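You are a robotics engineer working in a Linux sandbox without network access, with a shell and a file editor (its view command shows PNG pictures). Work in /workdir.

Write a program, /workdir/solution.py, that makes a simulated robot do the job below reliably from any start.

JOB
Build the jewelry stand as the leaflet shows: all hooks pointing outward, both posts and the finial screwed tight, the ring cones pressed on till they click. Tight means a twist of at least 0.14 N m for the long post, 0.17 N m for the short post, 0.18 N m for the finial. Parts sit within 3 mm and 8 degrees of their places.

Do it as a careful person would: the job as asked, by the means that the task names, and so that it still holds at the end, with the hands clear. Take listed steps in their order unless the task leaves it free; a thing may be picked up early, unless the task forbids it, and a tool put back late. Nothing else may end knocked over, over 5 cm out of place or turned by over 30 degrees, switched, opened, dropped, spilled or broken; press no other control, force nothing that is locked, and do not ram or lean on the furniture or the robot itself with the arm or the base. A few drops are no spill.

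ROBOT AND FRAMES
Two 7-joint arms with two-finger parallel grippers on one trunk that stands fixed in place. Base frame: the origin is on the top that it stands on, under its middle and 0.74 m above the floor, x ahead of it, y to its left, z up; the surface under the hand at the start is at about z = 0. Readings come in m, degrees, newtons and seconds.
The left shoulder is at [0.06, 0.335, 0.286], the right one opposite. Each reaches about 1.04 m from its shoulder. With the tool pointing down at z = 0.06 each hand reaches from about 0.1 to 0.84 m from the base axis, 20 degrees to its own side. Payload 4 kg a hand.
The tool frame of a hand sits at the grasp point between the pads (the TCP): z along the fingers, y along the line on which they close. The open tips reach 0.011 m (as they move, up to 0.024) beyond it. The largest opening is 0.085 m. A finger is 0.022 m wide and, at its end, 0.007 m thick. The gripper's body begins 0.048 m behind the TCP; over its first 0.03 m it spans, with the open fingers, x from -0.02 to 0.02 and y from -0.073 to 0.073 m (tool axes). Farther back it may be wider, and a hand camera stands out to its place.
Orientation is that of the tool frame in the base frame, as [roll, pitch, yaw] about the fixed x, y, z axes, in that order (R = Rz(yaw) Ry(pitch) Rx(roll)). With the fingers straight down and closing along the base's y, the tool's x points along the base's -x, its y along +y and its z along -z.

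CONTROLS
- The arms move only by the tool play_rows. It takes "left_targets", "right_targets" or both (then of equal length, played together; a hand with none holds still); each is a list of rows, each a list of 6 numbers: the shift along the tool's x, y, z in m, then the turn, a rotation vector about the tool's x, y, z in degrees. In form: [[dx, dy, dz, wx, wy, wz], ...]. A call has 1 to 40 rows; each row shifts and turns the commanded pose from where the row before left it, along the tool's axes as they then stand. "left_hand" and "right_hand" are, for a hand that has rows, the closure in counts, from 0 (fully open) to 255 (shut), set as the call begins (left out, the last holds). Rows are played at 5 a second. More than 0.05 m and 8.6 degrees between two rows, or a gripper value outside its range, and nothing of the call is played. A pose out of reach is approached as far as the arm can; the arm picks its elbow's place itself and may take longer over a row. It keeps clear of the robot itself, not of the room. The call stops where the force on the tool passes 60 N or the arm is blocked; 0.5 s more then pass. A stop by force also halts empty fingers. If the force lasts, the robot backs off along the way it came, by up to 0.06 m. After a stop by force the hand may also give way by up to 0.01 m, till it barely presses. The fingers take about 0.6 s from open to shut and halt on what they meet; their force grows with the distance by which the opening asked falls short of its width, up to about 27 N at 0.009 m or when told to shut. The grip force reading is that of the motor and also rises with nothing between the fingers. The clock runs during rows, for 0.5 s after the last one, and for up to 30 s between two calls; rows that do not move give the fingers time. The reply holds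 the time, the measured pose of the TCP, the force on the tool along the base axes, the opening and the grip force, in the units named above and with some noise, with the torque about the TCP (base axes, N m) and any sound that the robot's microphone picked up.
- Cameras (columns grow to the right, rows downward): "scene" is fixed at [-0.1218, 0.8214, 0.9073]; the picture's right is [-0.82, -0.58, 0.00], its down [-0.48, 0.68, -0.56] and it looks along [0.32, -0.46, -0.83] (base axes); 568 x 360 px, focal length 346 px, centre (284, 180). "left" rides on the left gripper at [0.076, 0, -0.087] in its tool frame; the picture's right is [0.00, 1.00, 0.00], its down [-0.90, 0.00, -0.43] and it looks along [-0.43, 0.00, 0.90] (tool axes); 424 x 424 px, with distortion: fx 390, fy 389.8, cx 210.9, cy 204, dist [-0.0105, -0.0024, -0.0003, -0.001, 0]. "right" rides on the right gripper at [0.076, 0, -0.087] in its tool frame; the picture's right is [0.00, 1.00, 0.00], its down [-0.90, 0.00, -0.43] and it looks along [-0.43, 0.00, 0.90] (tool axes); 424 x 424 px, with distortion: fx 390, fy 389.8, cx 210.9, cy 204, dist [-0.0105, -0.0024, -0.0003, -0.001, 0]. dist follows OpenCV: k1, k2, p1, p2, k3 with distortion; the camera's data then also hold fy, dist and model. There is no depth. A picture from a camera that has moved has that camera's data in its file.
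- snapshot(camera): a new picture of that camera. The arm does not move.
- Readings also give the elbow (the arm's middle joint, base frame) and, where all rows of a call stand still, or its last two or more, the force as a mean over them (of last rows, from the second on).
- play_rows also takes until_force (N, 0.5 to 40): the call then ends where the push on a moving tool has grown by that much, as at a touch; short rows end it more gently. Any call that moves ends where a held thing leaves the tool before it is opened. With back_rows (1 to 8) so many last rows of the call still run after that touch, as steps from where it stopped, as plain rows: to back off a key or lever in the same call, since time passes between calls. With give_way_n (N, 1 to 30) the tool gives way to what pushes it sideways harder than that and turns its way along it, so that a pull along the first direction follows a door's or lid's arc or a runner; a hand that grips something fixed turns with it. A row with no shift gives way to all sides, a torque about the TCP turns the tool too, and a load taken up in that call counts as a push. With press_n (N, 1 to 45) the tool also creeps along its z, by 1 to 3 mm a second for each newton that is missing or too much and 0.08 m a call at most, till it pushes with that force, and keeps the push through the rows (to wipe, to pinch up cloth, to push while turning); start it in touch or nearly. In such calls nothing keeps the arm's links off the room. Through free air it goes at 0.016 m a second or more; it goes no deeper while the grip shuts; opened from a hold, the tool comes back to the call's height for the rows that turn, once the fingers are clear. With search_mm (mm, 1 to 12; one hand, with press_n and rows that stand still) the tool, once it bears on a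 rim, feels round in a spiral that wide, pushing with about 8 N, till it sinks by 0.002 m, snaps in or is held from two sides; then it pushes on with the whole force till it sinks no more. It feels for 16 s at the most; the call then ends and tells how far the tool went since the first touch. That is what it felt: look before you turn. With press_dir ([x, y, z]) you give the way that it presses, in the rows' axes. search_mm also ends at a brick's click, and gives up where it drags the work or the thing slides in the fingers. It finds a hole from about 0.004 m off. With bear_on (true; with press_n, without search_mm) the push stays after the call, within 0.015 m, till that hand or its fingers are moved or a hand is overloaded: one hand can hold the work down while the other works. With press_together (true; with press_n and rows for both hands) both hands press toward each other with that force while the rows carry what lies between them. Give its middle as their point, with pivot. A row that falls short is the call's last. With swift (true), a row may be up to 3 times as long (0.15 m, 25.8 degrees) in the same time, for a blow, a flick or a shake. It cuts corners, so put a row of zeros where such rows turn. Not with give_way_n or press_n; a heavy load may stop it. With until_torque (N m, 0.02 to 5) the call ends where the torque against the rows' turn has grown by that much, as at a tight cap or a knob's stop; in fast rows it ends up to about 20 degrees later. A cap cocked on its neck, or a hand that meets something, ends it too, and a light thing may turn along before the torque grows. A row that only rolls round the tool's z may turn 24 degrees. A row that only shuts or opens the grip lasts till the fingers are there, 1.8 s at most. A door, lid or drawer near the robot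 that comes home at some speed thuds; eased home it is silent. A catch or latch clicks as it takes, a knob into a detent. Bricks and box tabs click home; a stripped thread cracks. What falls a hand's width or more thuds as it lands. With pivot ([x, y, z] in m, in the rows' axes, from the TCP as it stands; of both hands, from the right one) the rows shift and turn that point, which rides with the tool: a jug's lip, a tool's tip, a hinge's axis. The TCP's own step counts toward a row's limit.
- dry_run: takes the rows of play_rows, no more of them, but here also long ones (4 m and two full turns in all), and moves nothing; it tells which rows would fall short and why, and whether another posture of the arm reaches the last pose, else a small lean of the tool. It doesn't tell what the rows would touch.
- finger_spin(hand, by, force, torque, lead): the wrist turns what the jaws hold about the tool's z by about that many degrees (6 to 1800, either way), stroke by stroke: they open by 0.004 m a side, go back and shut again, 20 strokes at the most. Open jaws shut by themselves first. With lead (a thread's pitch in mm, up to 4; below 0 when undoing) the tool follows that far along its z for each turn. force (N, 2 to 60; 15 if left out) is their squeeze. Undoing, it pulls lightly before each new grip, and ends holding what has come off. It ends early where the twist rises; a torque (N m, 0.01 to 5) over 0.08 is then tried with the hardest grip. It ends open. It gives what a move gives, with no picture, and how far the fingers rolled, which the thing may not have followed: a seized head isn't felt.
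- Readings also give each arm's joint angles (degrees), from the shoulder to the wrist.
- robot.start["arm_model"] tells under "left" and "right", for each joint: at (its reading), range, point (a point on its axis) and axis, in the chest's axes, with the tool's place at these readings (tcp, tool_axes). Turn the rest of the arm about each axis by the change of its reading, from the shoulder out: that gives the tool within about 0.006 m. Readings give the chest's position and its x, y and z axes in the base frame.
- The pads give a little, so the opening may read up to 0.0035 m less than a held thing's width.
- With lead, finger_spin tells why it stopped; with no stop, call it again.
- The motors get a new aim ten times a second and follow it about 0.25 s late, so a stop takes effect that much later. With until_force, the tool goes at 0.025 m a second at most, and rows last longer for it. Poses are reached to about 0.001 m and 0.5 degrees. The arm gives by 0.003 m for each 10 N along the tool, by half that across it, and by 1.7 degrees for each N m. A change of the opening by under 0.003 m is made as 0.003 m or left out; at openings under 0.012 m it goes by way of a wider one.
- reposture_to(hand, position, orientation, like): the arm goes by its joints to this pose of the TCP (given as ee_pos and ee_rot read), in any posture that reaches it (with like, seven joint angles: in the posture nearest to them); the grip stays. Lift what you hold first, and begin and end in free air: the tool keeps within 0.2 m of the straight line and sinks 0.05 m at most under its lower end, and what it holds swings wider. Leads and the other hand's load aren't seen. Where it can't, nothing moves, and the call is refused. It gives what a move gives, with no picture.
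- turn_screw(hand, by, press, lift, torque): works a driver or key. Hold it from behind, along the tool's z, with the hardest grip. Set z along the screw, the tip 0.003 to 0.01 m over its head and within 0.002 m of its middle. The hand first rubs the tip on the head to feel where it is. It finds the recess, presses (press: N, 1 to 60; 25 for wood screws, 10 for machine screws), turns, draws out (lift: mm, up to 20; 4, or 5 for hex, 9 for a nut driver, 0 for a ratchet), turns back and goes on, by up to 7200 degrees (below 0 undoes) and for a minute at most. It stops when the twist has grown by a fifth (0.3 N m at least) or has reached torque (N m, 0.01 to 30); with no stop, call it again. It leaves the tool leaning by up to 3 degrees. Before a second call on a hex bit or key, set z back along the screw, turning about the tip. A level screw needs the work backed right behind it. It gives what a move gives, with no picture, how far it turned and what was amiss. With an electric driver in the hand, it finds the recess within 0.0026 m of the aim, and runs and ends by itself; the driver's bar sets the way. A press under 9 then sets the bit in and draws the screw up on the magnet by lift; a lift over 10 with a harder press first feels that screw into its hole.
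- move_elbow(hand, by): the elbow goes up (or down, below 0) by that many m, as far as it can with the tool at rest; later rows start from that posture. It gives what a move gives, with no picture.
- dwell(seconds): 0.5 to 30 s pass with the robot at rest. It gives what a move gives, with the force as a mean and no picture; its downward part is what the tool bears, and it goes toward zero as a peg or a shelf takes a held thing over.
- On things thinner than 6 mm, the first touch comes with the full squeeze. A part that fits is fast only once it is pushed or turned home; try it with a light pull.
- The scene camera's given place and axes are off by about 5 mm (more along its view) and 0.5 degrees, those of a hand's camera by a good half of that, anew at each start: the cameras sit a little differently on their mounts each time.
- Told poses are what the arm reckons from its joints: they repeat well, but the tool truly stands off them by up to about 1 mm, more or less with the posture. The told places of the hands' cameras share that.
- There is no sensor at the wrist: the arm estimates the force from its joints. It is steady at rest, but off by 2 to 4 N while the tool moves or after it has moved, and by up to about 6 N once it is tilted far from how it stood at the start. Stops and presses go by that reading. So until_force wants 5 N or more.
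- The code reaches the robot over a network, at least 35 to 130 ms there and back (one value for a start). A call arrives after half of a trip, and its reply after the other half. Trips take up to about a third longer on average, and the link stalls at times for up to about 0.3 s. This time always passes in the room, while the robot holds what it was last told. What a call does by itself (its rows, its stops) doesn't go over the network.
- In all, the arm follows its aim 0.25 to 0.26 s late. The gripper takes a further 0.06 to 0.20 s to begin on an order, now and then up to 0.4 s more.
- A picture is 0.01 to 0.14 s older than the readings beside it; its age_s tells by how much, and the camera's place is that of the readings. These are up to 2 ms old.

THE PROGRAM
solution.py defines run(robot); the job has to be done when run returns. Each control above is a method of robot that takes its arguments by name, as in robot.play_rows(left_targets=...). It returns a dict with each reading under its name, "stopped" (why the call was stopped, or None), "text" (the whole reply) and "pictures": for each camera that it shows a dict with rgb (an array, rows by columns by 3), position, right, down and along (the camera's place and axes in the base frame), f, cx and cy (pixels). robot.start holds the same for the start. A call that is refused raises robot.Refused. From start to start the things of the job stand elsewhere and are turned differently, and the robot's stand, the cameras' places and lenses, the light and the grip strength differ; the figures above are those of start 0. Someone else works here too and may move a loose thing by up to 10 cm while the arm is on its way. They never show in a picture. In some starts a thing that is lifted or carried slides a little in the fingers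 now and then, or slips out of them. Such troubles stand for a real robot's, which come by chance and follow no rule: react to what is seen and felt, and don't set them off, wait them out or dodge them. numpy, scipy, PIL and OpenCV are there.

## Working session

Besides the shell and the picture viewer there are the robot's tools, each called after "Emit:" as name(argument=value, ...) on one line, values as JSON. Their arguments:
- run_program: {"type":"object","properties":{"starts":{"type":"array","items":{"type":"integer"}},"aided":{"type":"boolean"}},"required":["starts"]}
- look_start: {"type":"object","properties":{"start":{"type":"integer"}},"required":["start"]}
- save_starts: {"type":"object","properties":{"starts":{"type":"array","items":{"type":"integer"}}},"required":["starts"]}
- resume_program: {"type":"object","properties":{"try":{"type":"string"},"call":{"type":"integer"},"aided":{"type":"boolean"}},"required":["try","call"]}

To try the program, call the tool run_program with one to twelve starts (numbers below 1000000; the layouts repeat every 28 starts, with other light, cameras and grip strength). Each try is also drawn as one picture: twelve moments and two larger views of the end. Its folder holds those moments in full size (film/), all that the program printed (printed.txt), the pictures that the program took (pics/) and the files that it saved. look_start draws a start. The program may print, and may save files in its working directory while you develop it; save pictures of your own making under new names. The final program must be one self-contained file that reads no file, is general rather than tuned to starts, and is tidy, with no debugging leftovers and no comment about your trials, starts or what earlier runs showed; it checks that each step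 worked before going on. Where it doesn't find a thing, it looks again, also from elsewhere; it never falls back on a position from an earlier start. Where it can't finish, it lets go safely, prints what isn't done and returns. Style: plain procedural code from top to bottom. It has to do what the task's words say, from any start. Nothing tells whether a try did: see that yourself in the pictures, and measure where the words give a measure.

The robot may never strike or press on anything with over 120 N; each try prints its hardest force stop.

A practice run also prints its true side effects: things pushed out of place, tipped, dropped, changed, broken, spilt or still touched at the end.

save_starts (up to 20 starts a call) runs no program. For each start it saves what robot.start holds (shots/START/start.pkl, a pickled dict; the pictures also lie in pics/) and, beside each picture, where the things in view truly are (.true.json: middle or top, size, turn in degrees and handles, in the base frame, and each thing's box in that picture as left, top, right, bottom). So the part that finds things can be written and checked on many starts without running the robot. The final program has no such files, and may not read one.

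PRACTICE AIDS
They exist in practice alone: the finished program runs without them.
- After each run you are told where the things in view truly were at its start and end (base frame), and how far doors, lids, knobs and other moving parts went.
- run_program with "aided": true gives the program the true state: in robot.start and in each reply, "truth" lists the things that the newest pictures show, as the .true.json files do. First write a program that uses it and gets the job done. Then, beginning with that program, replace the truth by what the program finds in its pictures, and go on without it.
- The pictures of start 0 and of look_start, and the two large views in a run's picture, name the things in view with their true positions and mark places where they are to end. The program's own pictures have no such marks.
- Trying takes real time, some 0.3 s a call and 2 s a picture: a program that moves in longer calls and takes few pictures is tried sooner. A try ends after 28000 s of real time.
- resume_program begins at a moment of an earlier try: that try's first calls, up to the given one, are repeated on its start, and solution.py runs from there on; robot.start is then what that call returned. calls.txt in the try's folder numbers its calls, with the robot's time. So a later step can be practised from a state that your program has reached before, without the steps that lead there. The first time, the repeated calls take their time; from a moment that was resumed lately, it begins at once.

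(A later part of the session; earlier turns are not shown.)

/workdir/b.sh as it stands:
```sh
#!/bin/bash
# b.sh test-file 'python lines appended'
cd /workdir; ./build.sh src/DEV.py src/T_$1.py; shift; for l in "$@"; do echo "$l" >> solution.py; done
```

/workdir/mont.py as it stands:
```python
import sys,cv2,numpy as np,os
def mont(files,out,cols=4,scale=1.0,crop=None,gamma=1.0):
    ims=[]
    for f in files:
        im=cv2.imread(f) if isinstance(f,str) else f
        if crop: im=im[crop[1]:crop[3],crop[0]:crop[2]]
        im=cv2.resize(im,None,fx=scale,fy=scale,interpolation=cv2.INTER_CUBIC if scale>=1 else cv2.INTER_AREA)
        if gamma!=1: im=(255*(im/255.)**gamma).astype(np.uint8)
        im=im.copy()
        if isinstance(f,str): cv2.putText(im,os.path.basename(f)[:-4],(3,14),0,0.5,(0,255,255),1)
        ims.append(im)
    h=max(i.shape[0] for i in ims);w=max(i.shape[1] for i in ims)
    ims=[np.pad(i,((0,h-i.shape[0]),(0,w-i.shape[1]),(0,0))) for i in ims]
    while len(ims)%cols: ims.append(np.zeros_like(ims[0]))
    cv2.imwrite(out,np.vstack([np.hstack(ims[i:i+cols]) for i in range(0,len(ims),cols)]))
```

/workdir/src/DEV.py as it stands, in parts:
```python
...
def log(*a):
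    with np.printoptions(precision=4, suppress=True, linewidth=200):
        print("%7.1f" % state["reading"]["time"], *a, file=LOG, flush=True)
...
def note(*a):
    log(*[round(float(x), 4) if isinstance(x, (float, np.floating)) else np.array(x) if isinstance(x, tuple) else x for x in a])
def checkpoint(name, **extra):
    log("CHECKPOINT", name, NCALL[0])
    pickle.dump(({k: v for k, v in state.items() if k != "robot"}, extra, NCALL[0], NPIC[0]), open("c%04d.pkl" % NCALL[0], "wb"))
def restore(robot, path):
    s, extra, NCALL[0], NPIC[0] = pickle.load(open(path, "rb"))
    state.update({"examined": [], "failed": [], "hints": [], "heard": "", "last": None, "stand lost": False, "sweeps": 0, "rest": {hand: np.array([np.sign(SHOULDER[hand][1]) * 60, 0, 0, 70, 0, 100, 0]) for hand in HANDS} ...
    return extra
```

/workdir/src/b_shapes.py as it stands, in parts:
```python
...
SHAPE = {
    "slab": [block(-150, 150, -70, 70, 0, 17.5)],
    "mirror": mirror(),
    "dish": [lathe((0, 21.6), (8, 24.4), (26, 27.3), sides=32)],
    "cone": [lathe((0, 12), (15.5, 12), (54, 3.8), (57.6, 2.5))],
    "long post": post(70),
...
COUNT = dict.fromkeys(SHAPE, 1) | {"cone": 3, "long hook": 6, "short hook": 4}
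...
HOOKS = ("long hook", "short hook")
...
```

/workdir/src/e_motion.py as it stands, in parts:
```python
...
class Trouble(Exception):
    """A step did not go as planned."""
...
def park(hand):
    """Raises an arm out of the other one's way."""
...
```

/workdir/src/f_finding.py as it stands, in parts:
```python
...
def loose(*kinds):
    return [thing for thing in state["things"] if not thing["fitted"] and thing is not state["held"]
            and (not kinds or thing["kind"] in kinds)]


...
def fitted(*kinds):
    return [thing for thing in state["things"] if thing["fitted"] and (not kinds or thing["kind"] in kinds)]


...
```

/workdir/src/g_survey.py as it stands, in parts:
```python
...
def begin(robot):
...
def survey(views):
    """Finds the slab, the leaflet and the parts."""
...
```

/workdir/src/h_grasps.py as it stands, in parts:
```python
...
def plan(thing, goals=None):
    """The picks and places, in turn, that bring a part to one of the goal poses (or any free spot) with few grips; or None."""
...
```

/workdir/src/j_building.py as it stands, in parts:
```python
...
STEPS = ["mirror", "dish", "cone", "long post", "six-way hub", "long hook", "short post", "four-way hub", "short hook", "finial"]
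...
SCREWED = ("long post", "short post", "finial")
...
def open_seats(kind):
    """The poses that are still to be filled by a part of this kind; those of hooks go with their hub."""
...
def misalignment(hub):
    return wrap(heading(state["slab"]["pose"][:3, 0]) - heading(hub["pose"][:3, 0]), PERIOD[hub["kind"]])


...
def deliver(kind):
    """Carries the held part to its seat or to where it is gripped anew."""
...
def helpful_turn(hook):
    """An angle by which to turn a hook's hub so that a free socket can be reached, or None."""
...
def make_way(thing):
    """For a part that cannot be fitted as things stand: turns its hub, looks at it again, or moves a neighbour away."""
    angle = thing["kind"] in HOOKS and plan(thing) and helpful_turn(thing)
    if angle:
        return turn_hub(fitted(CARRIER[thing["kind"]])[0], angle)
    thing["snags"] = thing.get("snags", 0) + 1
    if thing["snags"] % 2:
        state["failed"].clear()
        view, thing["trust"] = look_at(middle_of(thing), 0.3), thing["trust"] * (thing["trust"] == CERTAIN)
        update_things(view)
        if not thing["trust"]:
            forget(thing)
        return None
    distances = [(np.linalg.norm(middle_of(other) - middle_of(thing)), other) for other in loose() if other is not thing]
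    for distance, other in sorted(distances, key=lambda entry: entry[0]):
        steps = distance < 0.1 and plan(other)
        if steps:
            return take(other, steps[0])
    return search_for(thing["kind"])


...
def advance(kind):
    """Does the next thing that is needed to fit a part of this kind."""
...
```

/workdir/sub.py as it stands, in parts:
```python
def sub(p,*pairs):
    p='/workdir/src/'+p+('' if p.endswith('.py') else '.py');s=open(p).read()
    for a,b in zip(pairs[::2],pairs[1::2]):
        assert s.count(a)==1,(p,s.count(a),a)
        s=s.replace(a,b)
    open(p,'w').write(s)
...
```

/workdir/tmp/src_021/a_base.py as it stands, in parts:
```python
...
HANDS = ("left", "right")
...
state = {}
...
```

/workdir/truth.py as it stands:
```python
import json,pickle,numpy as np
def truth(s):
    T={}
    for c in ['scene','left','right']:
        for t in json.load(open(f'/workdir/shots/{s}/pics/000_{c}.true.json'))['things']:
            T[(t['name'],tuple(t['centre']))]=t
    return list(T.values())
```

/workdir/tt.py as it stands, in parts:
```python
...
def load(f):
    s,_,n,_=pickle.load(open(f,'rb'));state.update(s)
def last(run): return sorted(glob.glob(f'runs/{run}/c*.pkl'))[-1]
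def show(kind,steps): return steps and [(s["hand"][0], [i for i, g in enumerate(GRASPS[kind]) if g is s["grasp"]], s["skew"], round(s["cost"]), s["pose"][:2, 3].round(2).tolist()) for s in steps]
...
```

```bash
cd /workdir && cat src/e_motion.py src/d_room.py
```

```text
# ---------------------------------------------------------------- moving

class Trouble(Exception):
    """A step did not go as planned."""


class Blocked(Trouble):
    """The arm cannot get to a place this way."""


def tool_pose(hand):
    reading = state["reading"]
    return make_pose(reading[hand + "_ee_pos"], Rotation.from_euler("xyz", reading[hand + "_ee_rot"], degrees=True).as_matrix())


def joints_of(hand):
    return np.array(state["reading"][hand + "_joint angles"]) * JOINT_SIGN[hand]


def opening(hand):
    return state["reading"][hand + "_gripper_width"]


def call(control, **arguments):
    """Runs one of the robot's controls, and notes sounds and the loss of a held part."""
    try:
        reply = state["reading"] = getattr(state["robot"], control)(**arguments)
    except state["robot"].Refused as refusal:
        raise Blocked(f"{control} was refused: {refusal}") from refusal
    state["heard"] += str(reply.get("heard", ""))
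    held = state["held"]
    if held and opening(held["hand"]) < 0.002:
        state["held"], held["pose"] = None, tool_pose(held["hand"]) @ held["grip"]
        forget(held)
        open_jaws(held["hand"])
        raise Trouble(f"the {held['kind']} slipped out of the fingers")
    if held and "left the" in str(reply["stopped"]):
        call("dwell", seconds=0.5)
        held.update(width=opening(held["hand"]), grasp=held["grasp"] | {"fits": False})
        raise Trouble(f"the {held['kind']} slipped and hangs in the fingers")
    return reply


def play(hand, rows, width=None, **options):
    if width is not None:
        options[hand + "_hand"] = int(np.clip(round(255 * (1 - width / OPEN)), 0, 255))
    return call("play_rows", **{hand + "_targets": rows}, **options)


def set_jaws(hand, width):
    play(hand, [STILL], width)


def open_jaws(hand):
    if opening(hand) < OPEN - 0.002:
        set_jaws(hand, OPEN)


def move(hand, *poses, step=0.04, **options):
    """Moves the tool in straight lines through some poses."""
    start, rows = tool_pose(hand), []
    for goal in poses:
        distance, angle = gap(start, goal)
        count = int(np.ceil(max(distance / step, angle / 7, 1)))
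        spin = Rotation.from_matrix(start[:3, :3].T @ goal[:3, :3]).as_rotvec() / count
        for i in range(count):
            axes = start[:3, :3] @ Rotation.from_rotvec(i * spin).as_matrix()
            rows.append([float(value) for value in (*(axes.T @ (goal[:3, 3] - start[:3, 3]) / count), *np.degrees(spin))])
        start = goal
    for first in range(0, len(rows), 40):
        if play(hand, rows[first:first + 40], **options)["stopped"]:
            break
    return state["reading"]


def raised(pose, height):
    return shift(z=height) @ pose


def carried_shape(hand):
    held = state["held"]
    return hand_shape(opening(hand), placed(SHAPE[held["kind"]], held["grip"]) if held and held["hand"] == hand else ())


def effort(hand, joints):
    """How much it takes to get to a posture, in degrees of the joint that has farthest to go."""
    return np.abs(joints - joints_of(hand)).max() + 80 * (OTHER[hand] not in state["parked"])


def routes(hand, goal):
    """Series of postures by which the arm gets to a goal posture without touching anything, the low and roomy ones first."""
    start, shape, points = joints_of(hand), carried_shape(hand), with_other_arm(obstacles(), hand, joints_of(OTHER[hand]))
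    at_ends = [(end, posture_clearance(hand, end, shape, points)) for end in (start, goal)]
    ends = np.array([arm_chain(hand, joints)[2][:3, 3] for joints in (start, goal)])

    def higher(joints, height, position=None):
        tool = arm_chain(hand, joints)[2]
        options = postures(hand, raised(tool if position is None else make_pose(position, tool[:3, :3]), height), room=2)
        return min(options, key=lambda option: np.abs(option - joints).max(), default=joints)

    def folded(joints, lean, bend):
        return np.array([joints[0], lean, 0, bend, 0, 170 - lean - bend, joints[6]])

    def is_clear(joints, needed):
        needed = min(needed, *[room - 0.003 + 0.001 * np.abs(joints - end).max() for end, room in at_ends])
        over_table = not state["held"] or inside(arm_chain(hand, joints)[2][None, :3, 3], state["edges"])[0] > min(0.05, inside(ends, state["edges"]).min() - 0.01)
        return over_table and posture_clearance(hand, joints, shape, points) >= needed

    def along_line(height, stops, bow):
        parts = np.arange(1, stops + 1) / (stops + 1)
        aside = bow * np.cross(ends[1] - ends[0], [0, 0, 1])
        return [higher(start + part * (goal - start), height, ends[0] + part * (ends[1] - ends[0]) + np.sin(np.pi * part) * aside) for part in parts]

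    low = [[]] + [along_line(height, stops, bow) for height in (0.015, 0.05) for stops in (1, 3) for bow in (0, 0.25, -0.25)]
    ways = [[higher((start + goal) / 2, height)] for height in (0.04, 0.12)] + [along_line(0.12, stops, 0) for stops in (1, 3)]
    for height in (0.08, 0.16, 0.26):
        first, last = higher(start, height), higher(goal, height)
        ways += [[first], [last], [first, last], [first, higher((first + last) / 2, height, ends.mean(0)), last]]
    for lean, bend in ((20, 85), (0, 85), (-20, 100)):
        middle = [folded(start, lean, bend), folded(goal, lean, bend)]
        ways += [middle[:1], middle[1:], middle, [higher(start, 0.12), *middle, higher(goal, 0.12)]]
    for needed, group in ((0.02, low), (0.012, low), (0.02, ways), (0.008, ways)):
        for way in group:
            stops = [start, *way, goal]
            legs = [np.linspace(a, b, int(np.abs(b - a).max() / 3) + 3) for a, b in zip(stops, stops[1:])]
            samples = np.vstack([leg[1:] for leg in legs])
            if all(is_clear(joints, needed) for offset in range(4) for joints in samples[offset::4]):
                yield [joints for leg in legs if np.ptp(leg, axis=0).max() > 0.1 for joints in straight_pieces(hand, leg)]


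def straight_pieces(hand, leg):
    """Splits a series of postures where the tool would swing wide or dip; gives the end of each piece."""
    path = np.array([arm_chain(hand, joints)[2][:3, 3] for joints in leg])
    swing = np.linalg.norm(path - np.linspace(path[0], path[-1], len(path)), axis=1).max()
    if len(leg) < 4 or (swing < 0.16 and path[:, 2].min() > path[[0, -1], 2].min() - 0.03):
        return [leg[-1]]
    return straight_pieces(hand, leg[:len(leg) // 2 + 1]) + straight_pieces(hand, leg[len(leg) // 2:])


def go_to_posture(hand, joints, splits=3):
    """Moves the arm by its joints; a move that the robot refuses as a whole is made in halves."""
    tool = arm_chain(hand, joints)[2]
    try:
        call("reposture_to", hand=hand, position=tool[:3, 3].tolist(), like=(joints * JOINT_SIGN[hand]).tolist(),
             orientation=Rotation.from_matrix(tool[:3, :3]).as_euler("xyz", degrees=True).tolist())
    except Blocked:
        if not splits:
            raise
        go_to_posture(hand, (joints_of(hand) + joints) / 2, splits - 1)
        go_to_posture(hand, joints, splits - 1)
    distance, angle = gap(tool, tool_pose(hand))
    if distance > 0.01 or angle > 3:
        raise Blocked(f"the {hand} arm did not arrive: {state['reading']['stopped']}")


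def travel(hand, goal):
    """Takes the arm to a posture; where a way fails, it tries another."""
    for attempt in range(3):
        way = next(islice(routes(hand, goal), 2 * attempt, None), None)
        if way is None:
            break
        try:
            for joints in way:
                go_to_posture(hand, joints)
            return
        except Blocked as trouble:
            note("travel", trouble)
    raise Blocked(f"the {hand} arm finds no clear way")


def park(hand):
    """Raises an arm out of the other one's way."""
    if hand in state["parked"]:
        return
    side, shape, points = np.sign(SHOULDER[hand][1]), hand_shape(OPEN), obstacles()
    options = [np.array([side * swing, 0, 0, 70, 0, 100, np.clip(joints_of(hand)[6], -90, 90)]) for swing in (60, 40, 20, 0)]
    state["rest"][hand] = max(options, key=lambda joints: posture_clearance(hand, joints, shape, points))
    travel(hand, state["rest"][hand])
    state["parked"].add(hand)


def use(hand):
    park(OTHER[hand])
    state["parked"].discard(hand)


def look(hand):
    view, held = make_view(hand, state["robot"].snapshot(camera=hand)["pictures"][hand], opening(hand)), state["held"]
    if held:
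        held["pose"] = view["tool"] @ held["grip"]
    return view


# ---------------------------------------------------------------- the room: table edges, the leaflet and low clutter

def grid(step, *heights):
    return np.stack(np.meshgrid(np.arange(-0.4, 1.1, step), np.arange(-1.2, 1.2, step), heights), -1).reshape(-1, 3)


def balls(points, radius):
    return np.c_[points, np.full(len(points), radius)]


def column(start, end, radius):
    return balls(np.linspace(start, end, 24), radius)


ROBOT_BODY = np.vstack([balls(skin([lathe((0, 50), (45, 50)), block(-100, 67, -27, 27, 45, 106)], 0.008), 0.004),
                        column((0, 0, 0.1), (-0.25, 0, 0.8), 0.035),
                        *[column(SHOULDER[hand] * [1, 1, 0], SHOULDER[hand], 0.05) for hand in HANDS]])
FEET = cKDTree([(0, 0), SHOULDER["left"][:2], SHOULDER["right"][:2]])
FINE_GRID = grid(0.004, 0.001)


def bare_table(view):
    return tidy((view["table"] > 0.5) & view["free"], 4)


def widen_table(view):
    """Adds what a view shows of the table to its known outline. Past the outline there may be a wall, except behind the robot."""
    shown = back_project(view, np.argwhere(bare_table(view)[::3, ::3])[:, ::-1] * 3.0, 0)[:, :2]
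    points = np.vstack([state["table"], shown[np.linalg.norm(shown, axis=1) < 1.5]])
    hull = ConvexHull(points)
    state["table"], state["edges"] = points[hull.vertices], hull.equations
    state["walls"] = hull.equations[hull.equations[:, 0] > -0.6]


def inside(points, edges):
    """How far some points lie inside the nearest of some edges."""
    return -(points[:, :2] @ edges[:, :2].T + edges[:, 2]).max(1)


def map_leaflet(views):
    """Places the leaflet, as an obstacle, on the large patch of the table that is always hidden by something pale."""
    cells, slab = grid(0.01, 0), state["slab"]["pose"]
    local = np.abs(apply(inverse(slab), cells))
    cells = cells[(inside(cells, state["edges"]) > 0.03) & (local[:, :2] > [0.17, 0.09]).any(1) & (local.max(1) < 0.55)]
    hidden, bare = np.zeros((2, len(cells)), bool)
    for view in views:
        hidden |= pick_pixels(view["free"] & view["pale"], project(view, cells)) > 0
        bare |= pick_pixels(view["free"] & ~cv2.dilate(view["pale"], disc(1)), project(view, cells)) > 0
    cells = cells[hidden & ~bare & (FEET.query(cells[:, :2])[0] > 0.14)]
    crowd = cKDTree(cells).query_ball_point(cells, 0.12, return_length=True)
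    if len(cells) == 0 or crowd.max() < 150:
        return
    core = cells[crowd > 0.8 * crowd.max()].mean(0)
    cells, options = cells[np.linalg.norm(cells - core, axis=1) < 0.28], []
    for yaw in heading(core - slab[:3, 3]) + np.arange(-50, 50):
        local = apply(turn("z", -yaw), cells)
        front = np.percentile(local[:, 0], 1.5)
        foot = local[local[:, 0] < front + 0.03, 1]
        options.append((len(foot), turn("z", yaw) @ shift(front, np.median(foot))))
    pose = max(options, key=lambda option: option[0])[1]
    pose = fit([(view, "marble", LEAFLET, view["free"]) for view in views], pose, (10, 10, 0.1, 0.1, 0.1, 3), reaches=(16, 10, 5))[0]
    state["leaflet"] = apply(pose, skin(LEAFLET, 0.012))


def map_clutter(view):
    """Notes where a view shows something low on the table that is not a known part, such as a rack."""
    known = silhouette(view, [solid for thing in state["things"] for solid in placed(SHAPE[thing["kind"]], thing["pose"])])
    coloured = (sum(view[colour] for colour in ("wood", "metal", "pink", "teal")) > 0.5) & ~cv2.dilate(known, disc(5))
    stray = tidy(coloured, 2) | tidy(view["wood"] > 0.5, 3)
    near = np.flatnonzero(np.abs(FINE_GRID[:, :2] - view["eye"][:2, 3]).max(1) < 0.45)
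    near = near[inside(FINE_GRID[near], state["edges"]) > 0.02]
    low, high = project(view, FINE_GRID[near]), project(view, FINE_GRID[near] + [0, 0, 0.013])
    usable = view["free"] & ~view["pale"] & (stray | ~known)
    shown = (pick_pixels(usable, low) > 0) & (pick_pixels(usable, high) > 0)
    state["clutter"][near[shown]] = (pick_pixels(stray, low) & pick_pixels(stray, high))[shown]


def obstacles(without=None):
    """Everything to keep clear of but the arms, as points with a radius."""
    clutter = FINE_GRID[state["clutter"]]
    groups = [balls(state["leaflet"], 0.006), balls(clutter + [0, 0, 0.007], 0.002), balls(clutter + [0, 0, 0.014], 0.002)]
    groups += [balls(apply(thing["pose"], SKIN[thing["kind"]]), 0.0005) for thing in state["things"]
               if thing is not without and thing is not state["held"]]
    return np.vstack([ROBOT_BODY, *groups])


def with_other_arm(points, hand, joints=None):
    """Adds the other arm to some obstacles: in a given posture, or else parked."""
    other = OTHER[hand]
    elbow, wrist, tool = arm_chain(other, state["rest"][other] if joints is None else joints)
    return np.vstack([points, column(SHOULDER[other], elbow, 0.055), column(elbow, wrist, 0.055), column(wrist, tool[:3, 3], 0.1)])


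def hand_shape(width, load=()):
    """The hand at an opening, with the solids that it holds: corners, boxes and the margins that they need."""
    solids = pads(width) + finger_links(width) + HAND_BODY + list(load)
    margins = np.array([0.0] * 2 + [0.001] * 4 + [0.004] * len(HAND_BODY) + [0.0] * len(load))
    low, high = np.array([solid.min(0) for solid in solids]), np.array([solid.max(0) for solid in solids])
    return {"corners": np.vstack(solids), "corner margins": np.repeat(margins, [len(solid) for solid in solids]),
            "middles": (low + high) / 2, "halves": (high - low) / 2, "margins": margins}


def floor_room(tools, shape):
    """The room that a hand has above the table, counted five times over as the table's height is well known."""
    heights = tools[..., 2, :3] @ shape["corners"].T + tools[..., 2, 3:]
    return 5 * (heights - shape["corner margins"] - 0.001).min(-1)


def clearance(tool, shape, points, links=()):
    """The room in metres, up to 0.03, that a hand and some points on its arm have at a pose."""
    corners = apply(tool, shape["corners"])
    room = min(0.03, floor_room(tool, shape), inside(corners, state["walls"]).min())
    high = points[points[:, 2] > 0.1]
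    for link in links:
        room = min(room, (np.linalg.norm(high[:, :3] - link, axis=1) - high[:, 3]).min() - 0.05, inside(link[None], state["walls"])[0] - 0.05)
    points = points[points[:, 2] + points[:, 3] > corners[:, 2].min() - 0.03]
    points = points[np.abs(points[:, 0] - tool[0, 3]) < 0.45]
    local = (points[:, :3] - tool[:3, 3]) @ tool[:3, :3]
    near = (np.abs(local[:, 0]) < 0.13 + points[:, 3]) & (np.abs(local[:, 1]) < 0.11 + points[:, 3]) & (local[:, 2] < 0.15)
    local, radii = local[near].T.copy(), points[near, 3]
    for middle, half, margin in zip(shape["middles"], shape["halves"], shape["margins"]):
        beyond = np.maximum(np.abs(local - middle[:, None]) - half[:, None], 0)
        room = min(room, (np.sqrt((beyond * beyond).sum(0)) - radii).min(initial=1) - margin)
    return room


def posture_clearance(hand, joints, shape, points):
    elbow, wrist, tool = arm_chain(hand, joints)
    return clearance(tool, shape, points, (elbow, (elbow + wrist) / 2, (elbow + 3 * wrist) / 4))
```

```bash
cd /workdir && cat src/f_finding.py src/h_grasps.py
```

```text
# ---------------------------------------------------------------- finding things

CERTAIN = 9


def middle_of(thing):
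    return apply(thing["pose"], MIDDLE[thing["kind"]])


def is_upright(pose):
    return pose[2, 2] > 0.97


def loose(*kinds):
    return [thing for thing in state["things"] if not thing["fitted"] and thing is not state["held"]
            and (not kinds or thing["kind"] in kinds)]


def known(kind):
    return sum(thing["kind"] == kind for thing in state["things"])


def fitted(*kinds):
    return [thing for thing in state["things"] if thing["fitted"] and (not kinds or thing["kind"] in kinds)]


def solids_of(things):
    return [solid for thing in things for solid in placed(FITTINGS if thing["kind"] == "slab" else SHAPE[thing["kind"]], thing["pose"])]


def usable_pixels(view, covers):
    """The pixels that the fingers, what they hold and some other things leave free."""
    return view["free"] & ~cv2.dilate(silhouette(view, solids_of(covers + [state["held"]] * bool(state["held"]))), disc(5))


def best_overlays(view, evidence, pixel, rests, floor, scale):
    """Slides the outlines of some kinds and resting poses over the evidence round a pixel, and gives their poses, the best first."""
    small = cv2.resize(evidence, None, fx=scale, fy=scale, interpolation=cv2.INTER_AREA)
    rows, columns = np.nonzero(small > 0.1)
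    spot, padded, overlays = back_project(view, pixel, floor + 0.01)[0], np.pad(small, 200), []
    for kind, rest in rests if len(rows) else ():
        period, tries = PERIOD[kind] if is_upright(rest) else 360, []
        for yaw in [0] if kind in ROUND and is_upright(rest) else range(0, period, 15 if period == 360 else 8):
            pose = shift(spot[0], spot[1], floor) @ turn("z", yaw) @ rest
            flats = [(project(view, solid) + 0.5) * scale - 0.5 for solid in placed(SHAPE[kind], pose)]
            low, high = np.floor(np.vstack(flats).min(0)).astype(int), np.ceil(np.vstack(flats).max(0)).astype(int)
            size = np.minimum(high - low + 1, 200)
            corner = np.array([columns.min(), rows.min()]) - size * 2 // 3
            end = np.array([columns.max(), rows.max()]) + size * 2 // 3 + 2
            window = padded[corner[1] + 200:end[1] + 200, corner[0] + 200:end[0] + 200]
            template = paint([flat - low for flat in flats], size[::-1]).astype(np.float32)
            _, gain, _, at = cv2.minMaxLoc(cv2.matchTemplate(window, template, cv2.TM_CCORR))
            middle = apply(pose, MIDDLE[kind])
            moved = back_project(view, project(view, middle[None]) + (corner + at - low) / scale, middle[2])[0]
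            tries.append((gain, kind, shift(*(moved - middle)) @ pose))
        overlays += sorted(tries, key=lambda overlay: -overlay[0])[:2]
    return [(kind, pose) for _, kind, pose in sorted(overlays, key=lambda overlay: -overlay[0])]


def fit_loose(kind, pose, play, *seen):
    """Fits a part to some views, each with its usable pixels: by colour, and metal also by sharp edges, as it mirrors what is round it."""
    pose, match, shown = fit([(view, COLOUR[kind], SHAPE[kind], free) for view, free in seen], pose, play)
    if COLOUR[kind] != "metal":
        return pose, match, shown
    crisp, sharpness, _ = fit([(view, "sharp", SHAPE[kind], free) for view, free in seen], pose, play, reaches=(5, 3, 2))
    if kind == "short hook":
        return crisp, max(sharpness - 0.05, (match + sharpness) / 2), shown
    return pose, (match + sharpness) / 2, shown


def right_metal(view, kind, mask):
    """Whether some pixels have the colour of a part's metal: silver for short hooks, or else brass, unless it glares."""
    brass = (view["brass"] * mask).sum() / max(1, (view["metal"] * mask).sum())
    glare = (mask * (view["light"] > 1.9)).sum() > 0.2 * mask.sum()
    return COLOUR[kind] != "metal" or (brass < 0.5 if kind == "short hook" else brass > 0.25 or glare)


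def judge(view, kind, pose, free, evidence):
    """Fits a resting part to a view and tells how well it explains what is there."""
    pose, match, shown = fit_loose(kind, pose, (6, 6, 0.2, 0.2, 0.2, 10), (view, free))
    mask = silhouette(view, placed(SHAPE[kind], pose))
    ring = cv2.dilate(mask, disc(8)) & ~mask & view["free"]
    ray = view["eye"][:3, 3] - pose[:3, 3]
    distance = np.linalg.norm(ray)
    end_on = kind in ROUND and kind != "dish" and abs(ray @ pose[:3, 2]) > 0.965 * distance
    match *= 1 if right_metal(view, kind, mask) else 0.4
    return {"kind": kind, "pose": pose, "fitted": False, "match": match, "shown": shown, "mask": mask,
            "gain": (evidence * mask).sum(), "green": ((view["table"] + view["wood"]) * ring).sum() / max(1, ring.sum()),
            "trust": match * shown / (0.3 + distance) / (1 + end_on)}


def search(view, colour, free):
    """The parts of one colour that a view shows lying about. What only looks a little like one is noted in the view."""
    found = []
    left = (view[colour] > 0.4).astype(np.uint8) & free
    if colour != "marble":
        left &= cv2.dilate(bare_table(view), disc(30)) | view["slab"]
    count, labels = cv2.connectedComponents(cv2.dilate(left, disc(3)))
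    for label in range(1, count):
        blob = left & (labels == label)
        while blob.any():
            pixel = np.argwhere(blob).mean(0)[::-1]
            spot = back_project(view, pixel, 0.01)[0]
            distance = np.linalg.norm(spot - view["eye"][:3, 3])
            area = blob.sum() * (1000 * distance / view["lens"][0, 0]) ** 2
            kinds = [kind for kind in SHAPE if COLOUR[kind] == colour and area > LEAST_AREA[kind]]
            if not kinds or distance > 0.9 or inside(spot[None], state["edges"])[0] < 0:
                break
            on_slab = colour != "marble" and (np.abs(apply(inverse(state["slab"]["pose"]), spot)[:2]) < [0.145, 0.065]).all()
            evidence = (np.where(left & ~cv2.dilate(blob, disc(2)), 0.3, view[colour]) - 0.3).astype(np.float32) * free
            evidence = np.where(cv2.dilate(blob, disc(4)), evidence, np.minimum(evidence, 0))
            scale = min(1, distance / 0.45) / (5 if colour == "marble" else 1)
            overlays = best_overlays(view, evidence, pixel, [(kind, rest) for kind in kinds for rest in RESTS[kind]], SLAB_TOP * on_slab, scale)
            judged = [judge(view, kind, pose, free, evidence) for kind, pose in overlays[:8]]
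            best = max(judged, key=lambda thing: thing["gain"] * (0.3 + thing["match"]), default=None)
            if best is None or best["gain"] <= 0:
                break
            if best["match"] > 0.55 and best["shown"] > 0.45 and (on_slab or best["green"] > 0.3):
                found.append({key: best[key] for key in ("kind", "pose", "fitted", "match", "trust")})
            elif on_slab or best["green"] > 0.3:
                view["oddities"] += [(best["match"], kind, middle_of(best)) for kind in kinds if right_metal(view, kind, blob)]
            blob &= ~cv2.dilate(best["mask"], disc(3))
            free = free & ~best["mask"]
    return found


def find_slab(views):
    """The slab's pose; its fittings tell which way round it lies."""
    best = (0.45, None)
    for view in views:
        for thing in search(view, "marble", view["free"]):
            for yaw in (0, 180):
                sights = [(view, "marble", SHAPE["slab"], view["free"]), (view, "brass", FITTINGS, view["free"])]
                pose = fit(sights, thing["pose"] @ turn("z", yaw), (6, 6, 0.2, 0.2, 0.2, 5))[0]
                _, match, shown = fit(sights[1:], pose, (1, 1, 0.2, 0.2, 0.2, 0.5), reaches=(2,))
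                best = max(best, (match * min(1, 0.4 + shown * thing["shown"]), pose), key=lambda option: option[0])
    return best[1]


def same_place(one, other):
    """Whether two findings are of the same part."""
    distance = np.linalg.norm(middle_of(one)[:2] - middle_of(other)[:2])
    if distance > 0.07 or COLOUR[one["kind"]] != COLOUR[other["kind"]]:
        return False
    first, second = [apply(thing["pose"], SKIN[thing["kind"]])[:, :2] for thing in (one, other)]
    return distance < 0.013 or any((cKDTree(a).query(b)[0] < 0.002).mean() > 0.4 for a, b in ((first, second), (second, first)))


def update_things(view):
    """Brings the list of loose parts up to date with a view."""
    for thing in loose():
        pixels = project(view, apply(thing["pose"], SKIN[thing["kind"]]))
        empty = np.maximum(view["table"] + view["wood"], view["slab"] * (thing["kind"] != "short hook") * (1 - view[COLOUR[thing["kind"]]]))
        if pick_pixels(empty * view["free"], pixels).mean() > 0.7:
            forget(thing)
    free, found = usable_pixels(view, fitted()), []
    for colour in ("teal", "pink", "metal"):
        found += search(view, colour, free)
        free = free & ~cv2.dilate(silhouette(view, solids_of(found)), disc(2))
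    for new in found:
        old = sorted([thing for thing in loose() if same_place(thing, new)], key=lambda thing: -thing["trust"])
        if not old:
            state["things"].append(new)
        elif new["trust"] > 0.85 * old[0]["trust"]:
            old[0].update(new)
            for thing in old[1:]:
                forget(thing)
    map_clutter(view)


def forget(thing):
    """Strikes a part off the list, and notes that it should be looked for near its last place."""
    state["things"] = [other for other in state["things"] if other is not thing]
    state["hints"].append((thing["kind"], middle_of(thing) * [1, 1, 0]))


# ---------------------------------------------------------------- grasps and plans

GAPE, SKEW_GAPE = 0.010, 0.018
HOVER = 0.06
REGRIP_COST = 600
OPEN_HAND = hand_shape(OPEN)


def grasps_at(tip, back, closing, width, fits, cost=0, gape=GAPE):
    """Both ways to take a part with the finger tips' middle at a point (in mm) and the hand lying back along a direction."""
    width, back = width / 1000, np.array(back, float)
    tools = [make_pose(np.array(tip) / 1000 + tip_reach(width) * back, np.array([np.cross(y, -back), y, -back]).T)
             for y in (np.array(closing, float), -np.array(closing, float))]
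    return [{"tool": tool, "width": width, "fits": fits, "cost": cost, "gape": gape, "shape": hand_shape(width + gape)} for tool in tools]


def sin_cos(degrees):
    return np.sin(np.radians(degrees)), np.cos(np.radians(degrees))


def pad_dip(lean):
    """How far, in mm, a leaning pad's corner lies below the middle of its tip."""
    sin, cos = sin_cos(abs(lean))
    return 5.75 * sin + 5.3 * (1 - cos)


def grasps_from_above(height, width, yaws=(0,), gape=GAPE):
    found = []
    for lean in (0, 15, -15, 30, -30):
        sin, cos = sin_cos(lean)
        for yaw in yaws:
            axes = turn("z", yaw)[:3, :3]
            found += grasps_at(axes @ [6 * sin, 0, height + pad_dip(lean)], axes @ [-sin, 0, cos], axes[:, 1], width, True, 4 * abs(lean), gape)
    return found


def round_grasps(radius, height, tilt=90):
    """Straight from the top for fitting; aslant to stand the part up or to shift it."""
    found = grasps_at((0, 0, max(2.8, height - 2)), (0, 0, 1), (0, 1, 0), 2 * radius, True)
    for slant in (20, 38, 45, 52, 70, 130, 110, 90):
        sin, cos = sin_cos(slant)
        tip = (min(6, radius - 2.5 - pad_dip(90 - slant) + (tilt - 90) / 10), 0, max(height, pad_dip(slant) + 2.5))
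        found += grasps_at(tip, (-sin, 0, cos), (0, 1, 0), 2 * radius, False)
    return found


def end_grasps(kind):
    """Where there is no room beside a lying round part, it is shifted by its two ends."""
    rest, found = RESTS[kind][1], []
    along = 1000 * np.vstack(placed(SHAPE[kind], rest))[:, 0]
    for lean in (0, 20, -20, 35, -35):
        sin, cos = sin_cos(lean)
        tip = ((along.min() + along.max()) / 2, -7 * np.sign(lean), (1.5 if kind == "cone" else 4) + pad_dip(lean))
        found += grasps_at(tip, (0, sin, cos), (1, 0, 0), np.ptp(along), False, 400)
    return [grasp | {"tool": inverse(rest) @ grasp["tool"]} for grasp in found]


def hook_grasps():
    """A lying hook is taken aslant by its block, clear of its rod, so that a quarter turn stands it up in the hand."""
    found = []
    for side in (1, -1):
        for slant in (45, 52, 38, 0, 20, -20, -45):
            sin, cos = sin_cos(slant)
            found += grasps_at((0, side * 2.8 * cos, 9.6 + 2.8 * sin), (0, side * cos, sin), (1, 0, 0), 14, slant > 30, 2 * abs(slant - 45) * (slant > 30))
        for lean in (0, 25, -25, 45, -45):
            sin, cos = sin_cos(lean)
            found += grasps_at((-2 * sin, side * (pad_dip(lean) - 4), 3.1), (sin, side * cos, 0), (0, 0, 1), 29.8, False, 30 + 4 * max(0, abs(lean) - 25))
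    for lean in (0, 20, -20, 45, -45):
        sin, cos = sin_cos(lean)
        found += grasps_at((-2 * sin, 0, 5 + pad_dip(lean)), (sin, 0, cos), (0, 1, 0), 14, True, abs(lean) + 4 * max(0, abs(lean) - 20))
    return found


def mirror_grasps():
    """A mirror that has fallen over is taken aslant across its rim."""
    found = grasps_from_above(54, 8)
    for side in (1, -1):
        for slant in (45, 35, 55):
            sin, cos = sin_cos(slant)
            found += grasps_at((0, side * (pad_dip(slant) - 2.3), 50 - 6 * sin), (0, side * cos, sin), (1, 0, 0), 63.7, True, 300 + 4 * abs(slant - 45))
    return found


GRASPS = {
    "mirror": mirror_grasps(),
    "dish": grasps_from_above(10, 54.6),
    "cone": end_grasps("cone") + round_grasps(12, 0, 101),
    "long post": round_grasps(12.4, 48),
    "short post": end_grasps("short post") + round_grasps(12.4, 20),
    "finial": end_grasps("finial") + round_grasps(13.3, 0),
    "six-way hub": grasps_from_above(14, 26, (0, 30, 60, 90, 120, 150), 0.007),
    "four-way hub": grasps_from_above(14, 26, (0, 45, 90, 135), 0.007),
    "long hook": hook_grasps(),
    "short hook": hook_grasps(),
}


def alike(kind, pose, step=20):
    """The poses that a part cannot be told from."""
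    if kind in ROUND and is_upright(pose):
        return [pose @ turn("z", yaw) for yaw in range(0, 360, step)]
    return [pose]


def skewed(thing, angle):
    """The pose that a lying round part takes when jaws close on it askew."""
    pivot = shift(*apply(thing["pose"], GRASPS[thing["kind"]][-1]["tool"][:3, 3]))
    return pivot @ turn("z", angle) @ inverse(pivot) @ thing["pose"]


def free_spots(thing):
    """Roomy places on the table, near the part or near the slab, where a part can be put down for a new grip."""
    cells, points = grid(0.02, 0), obstacles(without=thing)
    cells = cells[(inside(cells, state["edges"]) > 0.09) & (FEET.query(cells[:, :2])[0] > 0.19)]
    room = cKDTree(points[points[:, 2] < 0.15, :2]).query(cells[:, :2])[0]
    detour = np.linalg.norm(cells - middle_of(thing), axis=1) + np.linalg.norm(cells - state["slab"]["pose"][:3, 3], axis=1)
    merit = np.where(room > (0.075 if "hub" in thing["kind"] or "long" in thing["kind"] else 0.05), np.minimum(room, 0.09) - 0.1 * detour, -9)
    left, right = [np.abs(np.linalg.norm(cells[:, :2] - SHOULDER[hand][:2], axis=1) - 0.46) < 0.22 for hand in HANDS]
    spots = []
    for zone in [left & right] * 8 + [left & ~right, right & ~left] * 5:
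        if merit[zone].max(initial=-9) > -9:
            spots.append(cells[zone][np.argmax(merit[zone])])
            merit[np.linalg.norm(cells - spots[-1], axis=1) < 0.09] = -9
    return spots


def way_stations(thing):
    """The poses in which a part can rest between two grips, in groups of poses that are alike."""
    kind, stations = thing["kind"], []
    for spot in [] if thing["fitted"] else free_spots(thing):
        for rest in RESTS[kind][kind == "mirror":3]:
            yaws = [0] if kind in ROUND and is_upright(rest) else range(0, 2 * PERIOD[kind] if "hub" in kind else 360, 30)
            stations += [alike(kind, shift(*spot) @ turn("z", yaw) @ rest, 30) for yaw in yaws]
    return stations


def reach_costs(hand, grasp, poses):
    """For a grasp on a part at many poses: how awkward it is for the arm, and its postures there and above."""
    tools = poses @ grasp["tool"]
    costs, joints = np.full(len(tools), np.inf), np.zeros((len(tools), 2, 7))
    chosen = np.flatnonzero((tools[:, 2, 2] < -0.42) & (np.abs(tools[:, 2, 1]) < 0.56))
    chosen = chosen[floor_room(tools[chosen], grasp["shape"]) > 0.002]
    for failed_hand, failed in state["failed"]:
        if failed_hand == hand:
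            chosen = chosen[np.abs((tools[chosen] - failed) * [1, 1, 1, 15]).max((1, 2), initial=0) > 0.25]
    if len(chosen):
        down, above = solve_arm(hand, tools[chosen]), solve_arm(hand, raised(tools[chosen], HOVER))
        bend, roll, pitch, spin = np.abs(down[..., 3:]).transpose(2, 0, 1)
        awkward = 0.3 * (roll + spin) + 5 * np.maximum(25 - pitch, 0) + 2 * np.maximum(roll - 90, 0) + 8 * np.maximum(np.abs(bend - 92) - 43, 0)
        awkward += 10 * np.maximum(np.maximum(roll, spin) - 155, 0) + 15 * np.maximum(pitch - 103, 0)
        awkward += 1000 * np.abs(tools[chosen, 2, 1:2])
        awkward = np.where(np.abs(above - down).max(2) < 40, awkward, np.inf)
        costs[chosen] = awkward.min(1)
        joints[chosen] = np.stack([down, above], 2)[np.arange(len(chosen)), awkward.argmin(1)]
    return costs, joints


def room_cost(hand, shape, joints, points):
    """What the lack of room at a grasp costs."""
    room = posture_clearance(hand, joints[0], shape, points)
    if room < state["least room"] or posture_clearance(hand, joints[1], OPEN_HAND, points) < 0.003:
        return np.inf
    return 20000 * max(0, 0.008 - room)


def cheapest_chain(costs, grasp_costs):
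    """From costs by station and hold: the pairs of them that lead from the first station to the last, or None."""
    ahead, onward = [costs[-1] + grasp_costs], []
    for _ in range(3):
        onward.append((costs[1:-1] + ahead[-1]).min(1) + REGRIP_COST)
        ahead.append(np.minimum(ahead[0], (costs[1:-1] + onward[-1][:, None]).min(0, initial=np.inf) + grasp_costs))
    chain, station = [], 0
    for level in (3, 2, 1, 0):
        hold = np.argmin(costs[station] + ahead[level])
        if np.isinf(costs[station, hold] + ahead[level][hold]):
            return None
        if ahead[0][hold] <= ahead[level][hold]:
            return chain + [(station, hold), (len(costs) - 1, hold)]
        chain += [(station, hold), (1 + np.argmin(costs[1:-1, hold] + onward[level - 1]), hold)]
        station = chain[-1][0]


def plan(thing, goals=None):
    """The picks and places, in turn, that bring a part to one of the goal poses (or any free spot) with few grips; or None."""
    kind, points = thing["kind"], {hand: with_other_arm(obstacles(without=thing), hand) for hand in HANDS}
    holds = [(hand, grasp) for hand in HANDS for grasp in GRASPS[kind]]
    skews = (15, -15, 30, -30) if kind in ROUND and not is_upright(thing["pose"]) else ()
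    stations = [alike(kind, thing["pose"]) + [skewed(thing, angle) for angle in skews], *way_stations(thing)]
    stations.append([pose for goal in goals for pose in alike(kind, goal)] if goals else sum(stations[1:], []) or [thing["pose"]])
    poses, firsts = np.concatenate(stations), np.cumsum([0] + [len(station) for station in stations])
    if thing is state["held"]:
        holds.append((thing["hand"], thing["grasp"] | {"tool": inverse(thing["grip"])}))
    costs, joints = [np.stack(table, 1) for table in zip(*[reach_costs(hand, grasp, poses) for hand, grasp in holds])]
    costs[firsts[-2]:, [bool(goals) and not grasp["fits"] for _, grasp in holds]] = np.inf
    costs[1:1 + len(skews)] += 200 + 10 * np.abs(skews).reshape(-1, 1) + [np.inf if grasp["width"] > 0.03 else 0 for _, grasp in holds]
    costs[:firsts[1]] += [80 * (OTHER[hand] not in state["parked"]) for hand, _ in holds]
    checked = np.zeros(costs.shape, bool)
    if thing is state["held"]:
        costs[:firsts[1]], costs[0, -1], checked[0, -1] = np.inf, 0, True
    while chain := cheapest_chain(np.minimum.reduceat(costs, firsts[:-1]), np.array([grasp["cost"] for _, grasp in holds])):
        steps = [(firsts[station] + np.argmin(costs[firsts[station]:firsts[station + 1], hold]), hold) for station, hold in chain]
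        if all(checked[step] for step in steps):
            return [{"hand": holds[hold][0], "grasp": holds[hold][1], "pose": poses[row], "joints": joints[row, hold, 1],
                     "skew": (0, *skews)[row] if row <= len(skews) else 0, "cost": costs[row, hold]} for row, hold in steps]
        for row, hold in steps:
            if not checked[row, hold]:
                hand, grasp = holds[hold]
                shape = hand_shape(grasp["width"] + GAPE + SKEW_GAPE) if 0 < row <= len(skews) else grasp["shape"]
                costs[row, hold] += room_cost(hand, shape, joints[row, hold], points[hand])
                checked[row, hold] = True
    return None
```

```bash
cd /workdir && cat > src/k_run.py <<'EOF'


# ---------------------------------------------------------------- the whole job

def unfinished():
    return [kind for kind in STEPS if len(fitted(kind)) < COUNT[kind]]


def build():
    """Works through the leaflet's steps in their order, and gives up at one that takes too many tries."""
    tries = dict.fromkeys(STEPS, 0)
    while unfinished():
        kind = unfinished()[0]
        tries[kind] += 1
        checkpoint(kind)
        try:
            advance(kind)
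        except Trouble as trouble:
            note("TROUBLE", trouble)
            tries[kind] += 3
        if tries[kind] > 50 + 15 * COUNT[kind]:
            raise Trouble(f"no way was found to fit the {kind}")


def leave():
    """Sets down what is still held and takes both hands away from the stand."""
    for _ in range(4):
        try:
            if state["held"]:
                deliver(None)
            for hand in HANDS:
                park(hand)
            return
        except Trouble as trouble:
            print(f"While leaving: {trouble}.")


def run(robot):
    views = begin(robot)
    try:
        survey(views)
        build()
    except Trouble as trouble:
        print(f"Stopped: {trouble}.")
    leave()
    faults = [f"{COUNT[kind] - len(fitted(kind))} x {kind} not fitted" for kind in unfinished()]
    faults += [f"{part['kind']} not tight" for part in fitted(*SCREWED) if part["twist"] < 0.2]
    print("Not done: " + ", ".join(faults) + "." if faults else "The stand is built.")
EOF
cat > src/T_a.py <<'EOF'
RESUME = None
def run(robot):
    t0, left = time.time(), []
    try:
        if RESUME:
            restore(robot, RESUME)
        else:
            survey(begin(robot))
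            note("FOUND", {k: n for k in SHAPE for n in [sum(t["kind"] == k for t in state["things"])] if n != COUNT[k]})
        while True:
            try:
                build()
                note("HUBS", [misalignment(h) for h in fitted("six-way hub", "four-way hub")])
                break
            except Trouble as e:
                kind = unfinished()[0]
                log("GAVE UP", e)
                left.append(kind)
                if state["held"] or COUNT[kind] == 1 and kind not in ("mirror", "dish"): break
                STEPS.remove(kind)
        checkpoint("leave")
        leave()
    except Exception:
        log(traceback.format_exc())
        left.append("CRASH")
    checkpoint("end")
    print(left, round(state["reading"]["time"]), round(time.time() - t0))
EOF
python - <<'EOF'
from sub import *
sub('src/j_building.py','''    angle = thing["kind"] in HOOKS and plan(thing) and helpful_turn(thing)''','''    angle = thing["kind"] in HOOKS and plan(thing) and helpful_turn(thing)''')
EOF
cat sub.py lg.sh; ./b.sh a
```

```text
def sub(p,*pairs):
    p='/workdir/src/'+p+('' if p.endswith('.py') else '.py');s=open(p).read()
    for a,b in zip(pairs[::2],pairs[1::2]):
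        assert s.count(a)==1,(p,s.count(a),a)
        s=s.replace(a,b)
    open(p,'w').write(s)
def redef(p,name,text):
    import re
    p='/workdir/src/'+p+('' if p.endswith('.py') else '.py');s=open(p).read()
    m=re.search(r'^def '+name+r'\(.*?(?=\n\n\n|\Z)',s,re.S|re.M);assert m,name
    t=text.strip('\n')
    s=(s[:m.start()]+t+s[m.end():]) if t else (s[:m.start()].rstrip('\n')+s[m.end():])
    open(p,'w').write(s.rstrip('\n')+'\n')
#!/bin/bash
# lg.sh RUN t0 t1 [all]
awk -v a=$2 -v b=$3 '$1+0>=a && $1+0<=b' runs/$1/log.txt | if [ -z "$4" ]; then grep -vE "^ *[0-9.]+   #[0-9]+ (play|repo)|CHECKPOINT seat| at \[| gripped | stand | hub [0-9]"; else cat; fi | cut -c1-${W:-190}
1969 solution.pyTraceback (most recent call last):
  File "<stdin>", line 2, in <module>
  File "/workdir/sub.py", line 2, in sub
    p='/workdir/src/'+p+('' if p.endswith('.py') else '.py');s=open(p).read()
                                                               ~~~~^^^
FileNotFoundError: [Errno 2] No such file or directory: '/workdir/src/src/j_building.py'
```

```bash
cd /workdir && cat dv.py && cat > t20.py <<'EOF'
exec(open('tt.py').read())
import time
for run,kind in (('021_start2','long hook'),('021_start4','short hook'),('021_start3','long hook')):
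    load(last(run)); state.setdefault('examined',[]); state['failed']=[]
    print(run,[ (k,len(fitted(k))) for k in STEPS if len(fitted(k))<COUNT[k]], state['held'] and state['held']['kind'])
    kind=[k for k in STEPS if len(fitted(k))<COUNT[k] and (loose(k) or state['held'])][0]
    for t in loose(kind)+[state['held']]*bool(state['held']):
        t0=time.time()
        p=plan(t,open_seats(t['kind']))
        print(t['kind'],t['pose'][:3,3].round(3),show(t['kind'],p),round(time.time()-t0,1))
        if not p:
            print(' any',show(t['kind'],plan(t)))
            t0=time.time(); print(' turn',helpful_turn(t),round(time.time()-t0,1))
EOF
python t20.py
```

```text
import pickle,glob,time,sys,json,os
for f in sorted(glob.glob('/workdir/src/[a-z]_*.py')): exec(compile(open(f).read(),f,'exec'))
from mont import mont
from truth import truth
np.set_printoptions(precision=4,suppress=True,linewidth=170)
def rpose(g,h): return make_pose(g[h+'_ee_pos'],Rotation.from_euler('xyz',g[h+'_ee_rot'],degrees=True).as_matrix())
def fresh():
    state.clear();state.update({'slab':None,'held':None,'table tint':{},'mount':{},'mount error':{}})
def told(p): return make_pose(p['position'],Rotation.from_matrix(np.array([p['right'],p['down'],p['along']]).T).as_matrix())
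def old(path):
    r=pickle.load(open(path,'rb'));h=list(r['pictures'])[0];p=r['pictures'][h];g=r['reading']
    state['mount'].setdefault(h,inverse(rpose(g,h))@told(p))
    v=make_view(h,p,g[h+'_gripper_width']);v['truth']=r.get('truth');return v
def bgr(v,z=1,g=.7): return cv2.resize((255*(v['rgb'][...,::-1]/255)**g).astype(np.uint8),None,fx=z,fy=z,interpolation=cv2.INTER_CUBIC)
def draw(im,v,solids,z=1,col=(0,0,255),free=None):
    for p in ((contour(v,solids,v['free'] if free is None else free)[1]+.5)*z-.5).round().astype(int): cv2.circle(im,tuple(map(int,p)),0,col,1)
def classes(v):
    im=np.zeros(v['rgb'].shape,np.float32)
    for k,c in dict(table=(0,70,0),brass=(0,200,255),wood=(30,70,150),pink=(255,0,255),teal=(255,200,0),metal=(120,0,0),pale=(120,120,120)).items(): im+=v[k][...,None]*c
    return (im*(0.4+0.6*v['free'][...,None])).clip(0,255).astype(np.uint8)
fresh()
NAMES={'marble slab':'slab','earring dish':'dish','two-sided mirror':'mirror','ring cone':'cone'}
def loadv(run,n,cal=None,restore=False):
    d=pickle.load(open(f'{run}/v{n:03d}.pkl','rb'))
    if restore: state.update(d['state']);state['slab']=next((t for t in state['things'] if t['kind']=='slab'),None)
    v=make_view(d['hand'],d['picture'],d['width']);v['truth']=d['truth'];v['n']=n;return v
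def alltruth(run):
    T={}
    for f in sorted(glob.glob(run+'/v*.pkl')):
        for t in (pickle.load(open(f,'rb'))['truth'] or {'things':[]}): T[(t['name'],tuple(t['centre']))]=t
    return list(T.values())
def show_things(v,things,z=1):
    im=bgr(v,z)
    for t in things:
        draw(im,v,placed(SHAPE[t['kind']],t['pose']),z)
        p=(project(v,middle_of(t)[None])[0]*z).astype(int)
        if abs(p).max()<5000: cv2.putText(im,t['kind'].replace('long ','L').replace('short ','S')[:5]+' %.2f'%t.get('match',0),(int(p[0])+8,int(p[1])),0,0.35,(0,255,255),1)
    cv2.putText(im,str(v.get('n')),(3,14),0,0.5,(0,255,255),1)
    return im
021_start2 [('long hook', 5), ('short post', 0), ('four-way hub', 0), ('short hook', 0), ('finial', 0)] None
long hook [0.525 0.312 0.007] [('l', [5], 0, 25, [0.53, 0.31]), ('l', [5], 0, 366, [0.46, -0.08]), ('r', [49], 0, 1, [0.46, -0.08]), ('r', [49], 0, 55, [0.26, -0.12])] 0.2
021_start4 [('short hook', 3)] None
short hook [0.165 0.346 0.007] None 0.3
 any None
 turn None 2.1
021_start3 [('long hook', 0), ('short post', 0), ('four-way hub', 0), ('short hook', 0), ('finial', 0)] long hook
long hook [ 0.481 -0.333  0.007] [('r', [5], 0, 85, [0.48, -0.33]), ('r', [5], 0, 117, [0.34, 0.11])] 0.1
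long hook [ 0.528 -0.217  0.007] [('r', [1], 0, 106, [0.53, -0.22]), ('r', [1], 0, 120, [0.32, 0.07])] 0.1
long hook [ 0.107 -0.099  0.007] [('l', [0], 0, 61, [0.11, -0.1]), ('l', [0], 0, 105, [0.32, 0.07])] 0.1
long hook [ 0.327 -0.31   0.007] [('r', [1], 0, 96, [0.33, -0.31]), ('r', [1], 0, 120, [0.32, 0.07])] 0.1
long hook [ 0.234 -0.37   0.007] [('r', [10], 0, 150, [0.23, -0.37]), ('r', [10], 0, 20, [0.38, -0.23]), ('l', [0], 0, 0, [0.38, -0.23]), ('l', [0], 0, 105, [0.32, 0.07])] 0.3
long hook [0.395 0.066 0.169] [('l', [], 0, 0, [0.39, 0.07]), ('l', [], 0, 7, [0.36, -0.08]), ('l', [49], 0, 2, [0.36, -0.08]), ('l', [49], 0, 33, [0.37, 0.03])] 0.1
```

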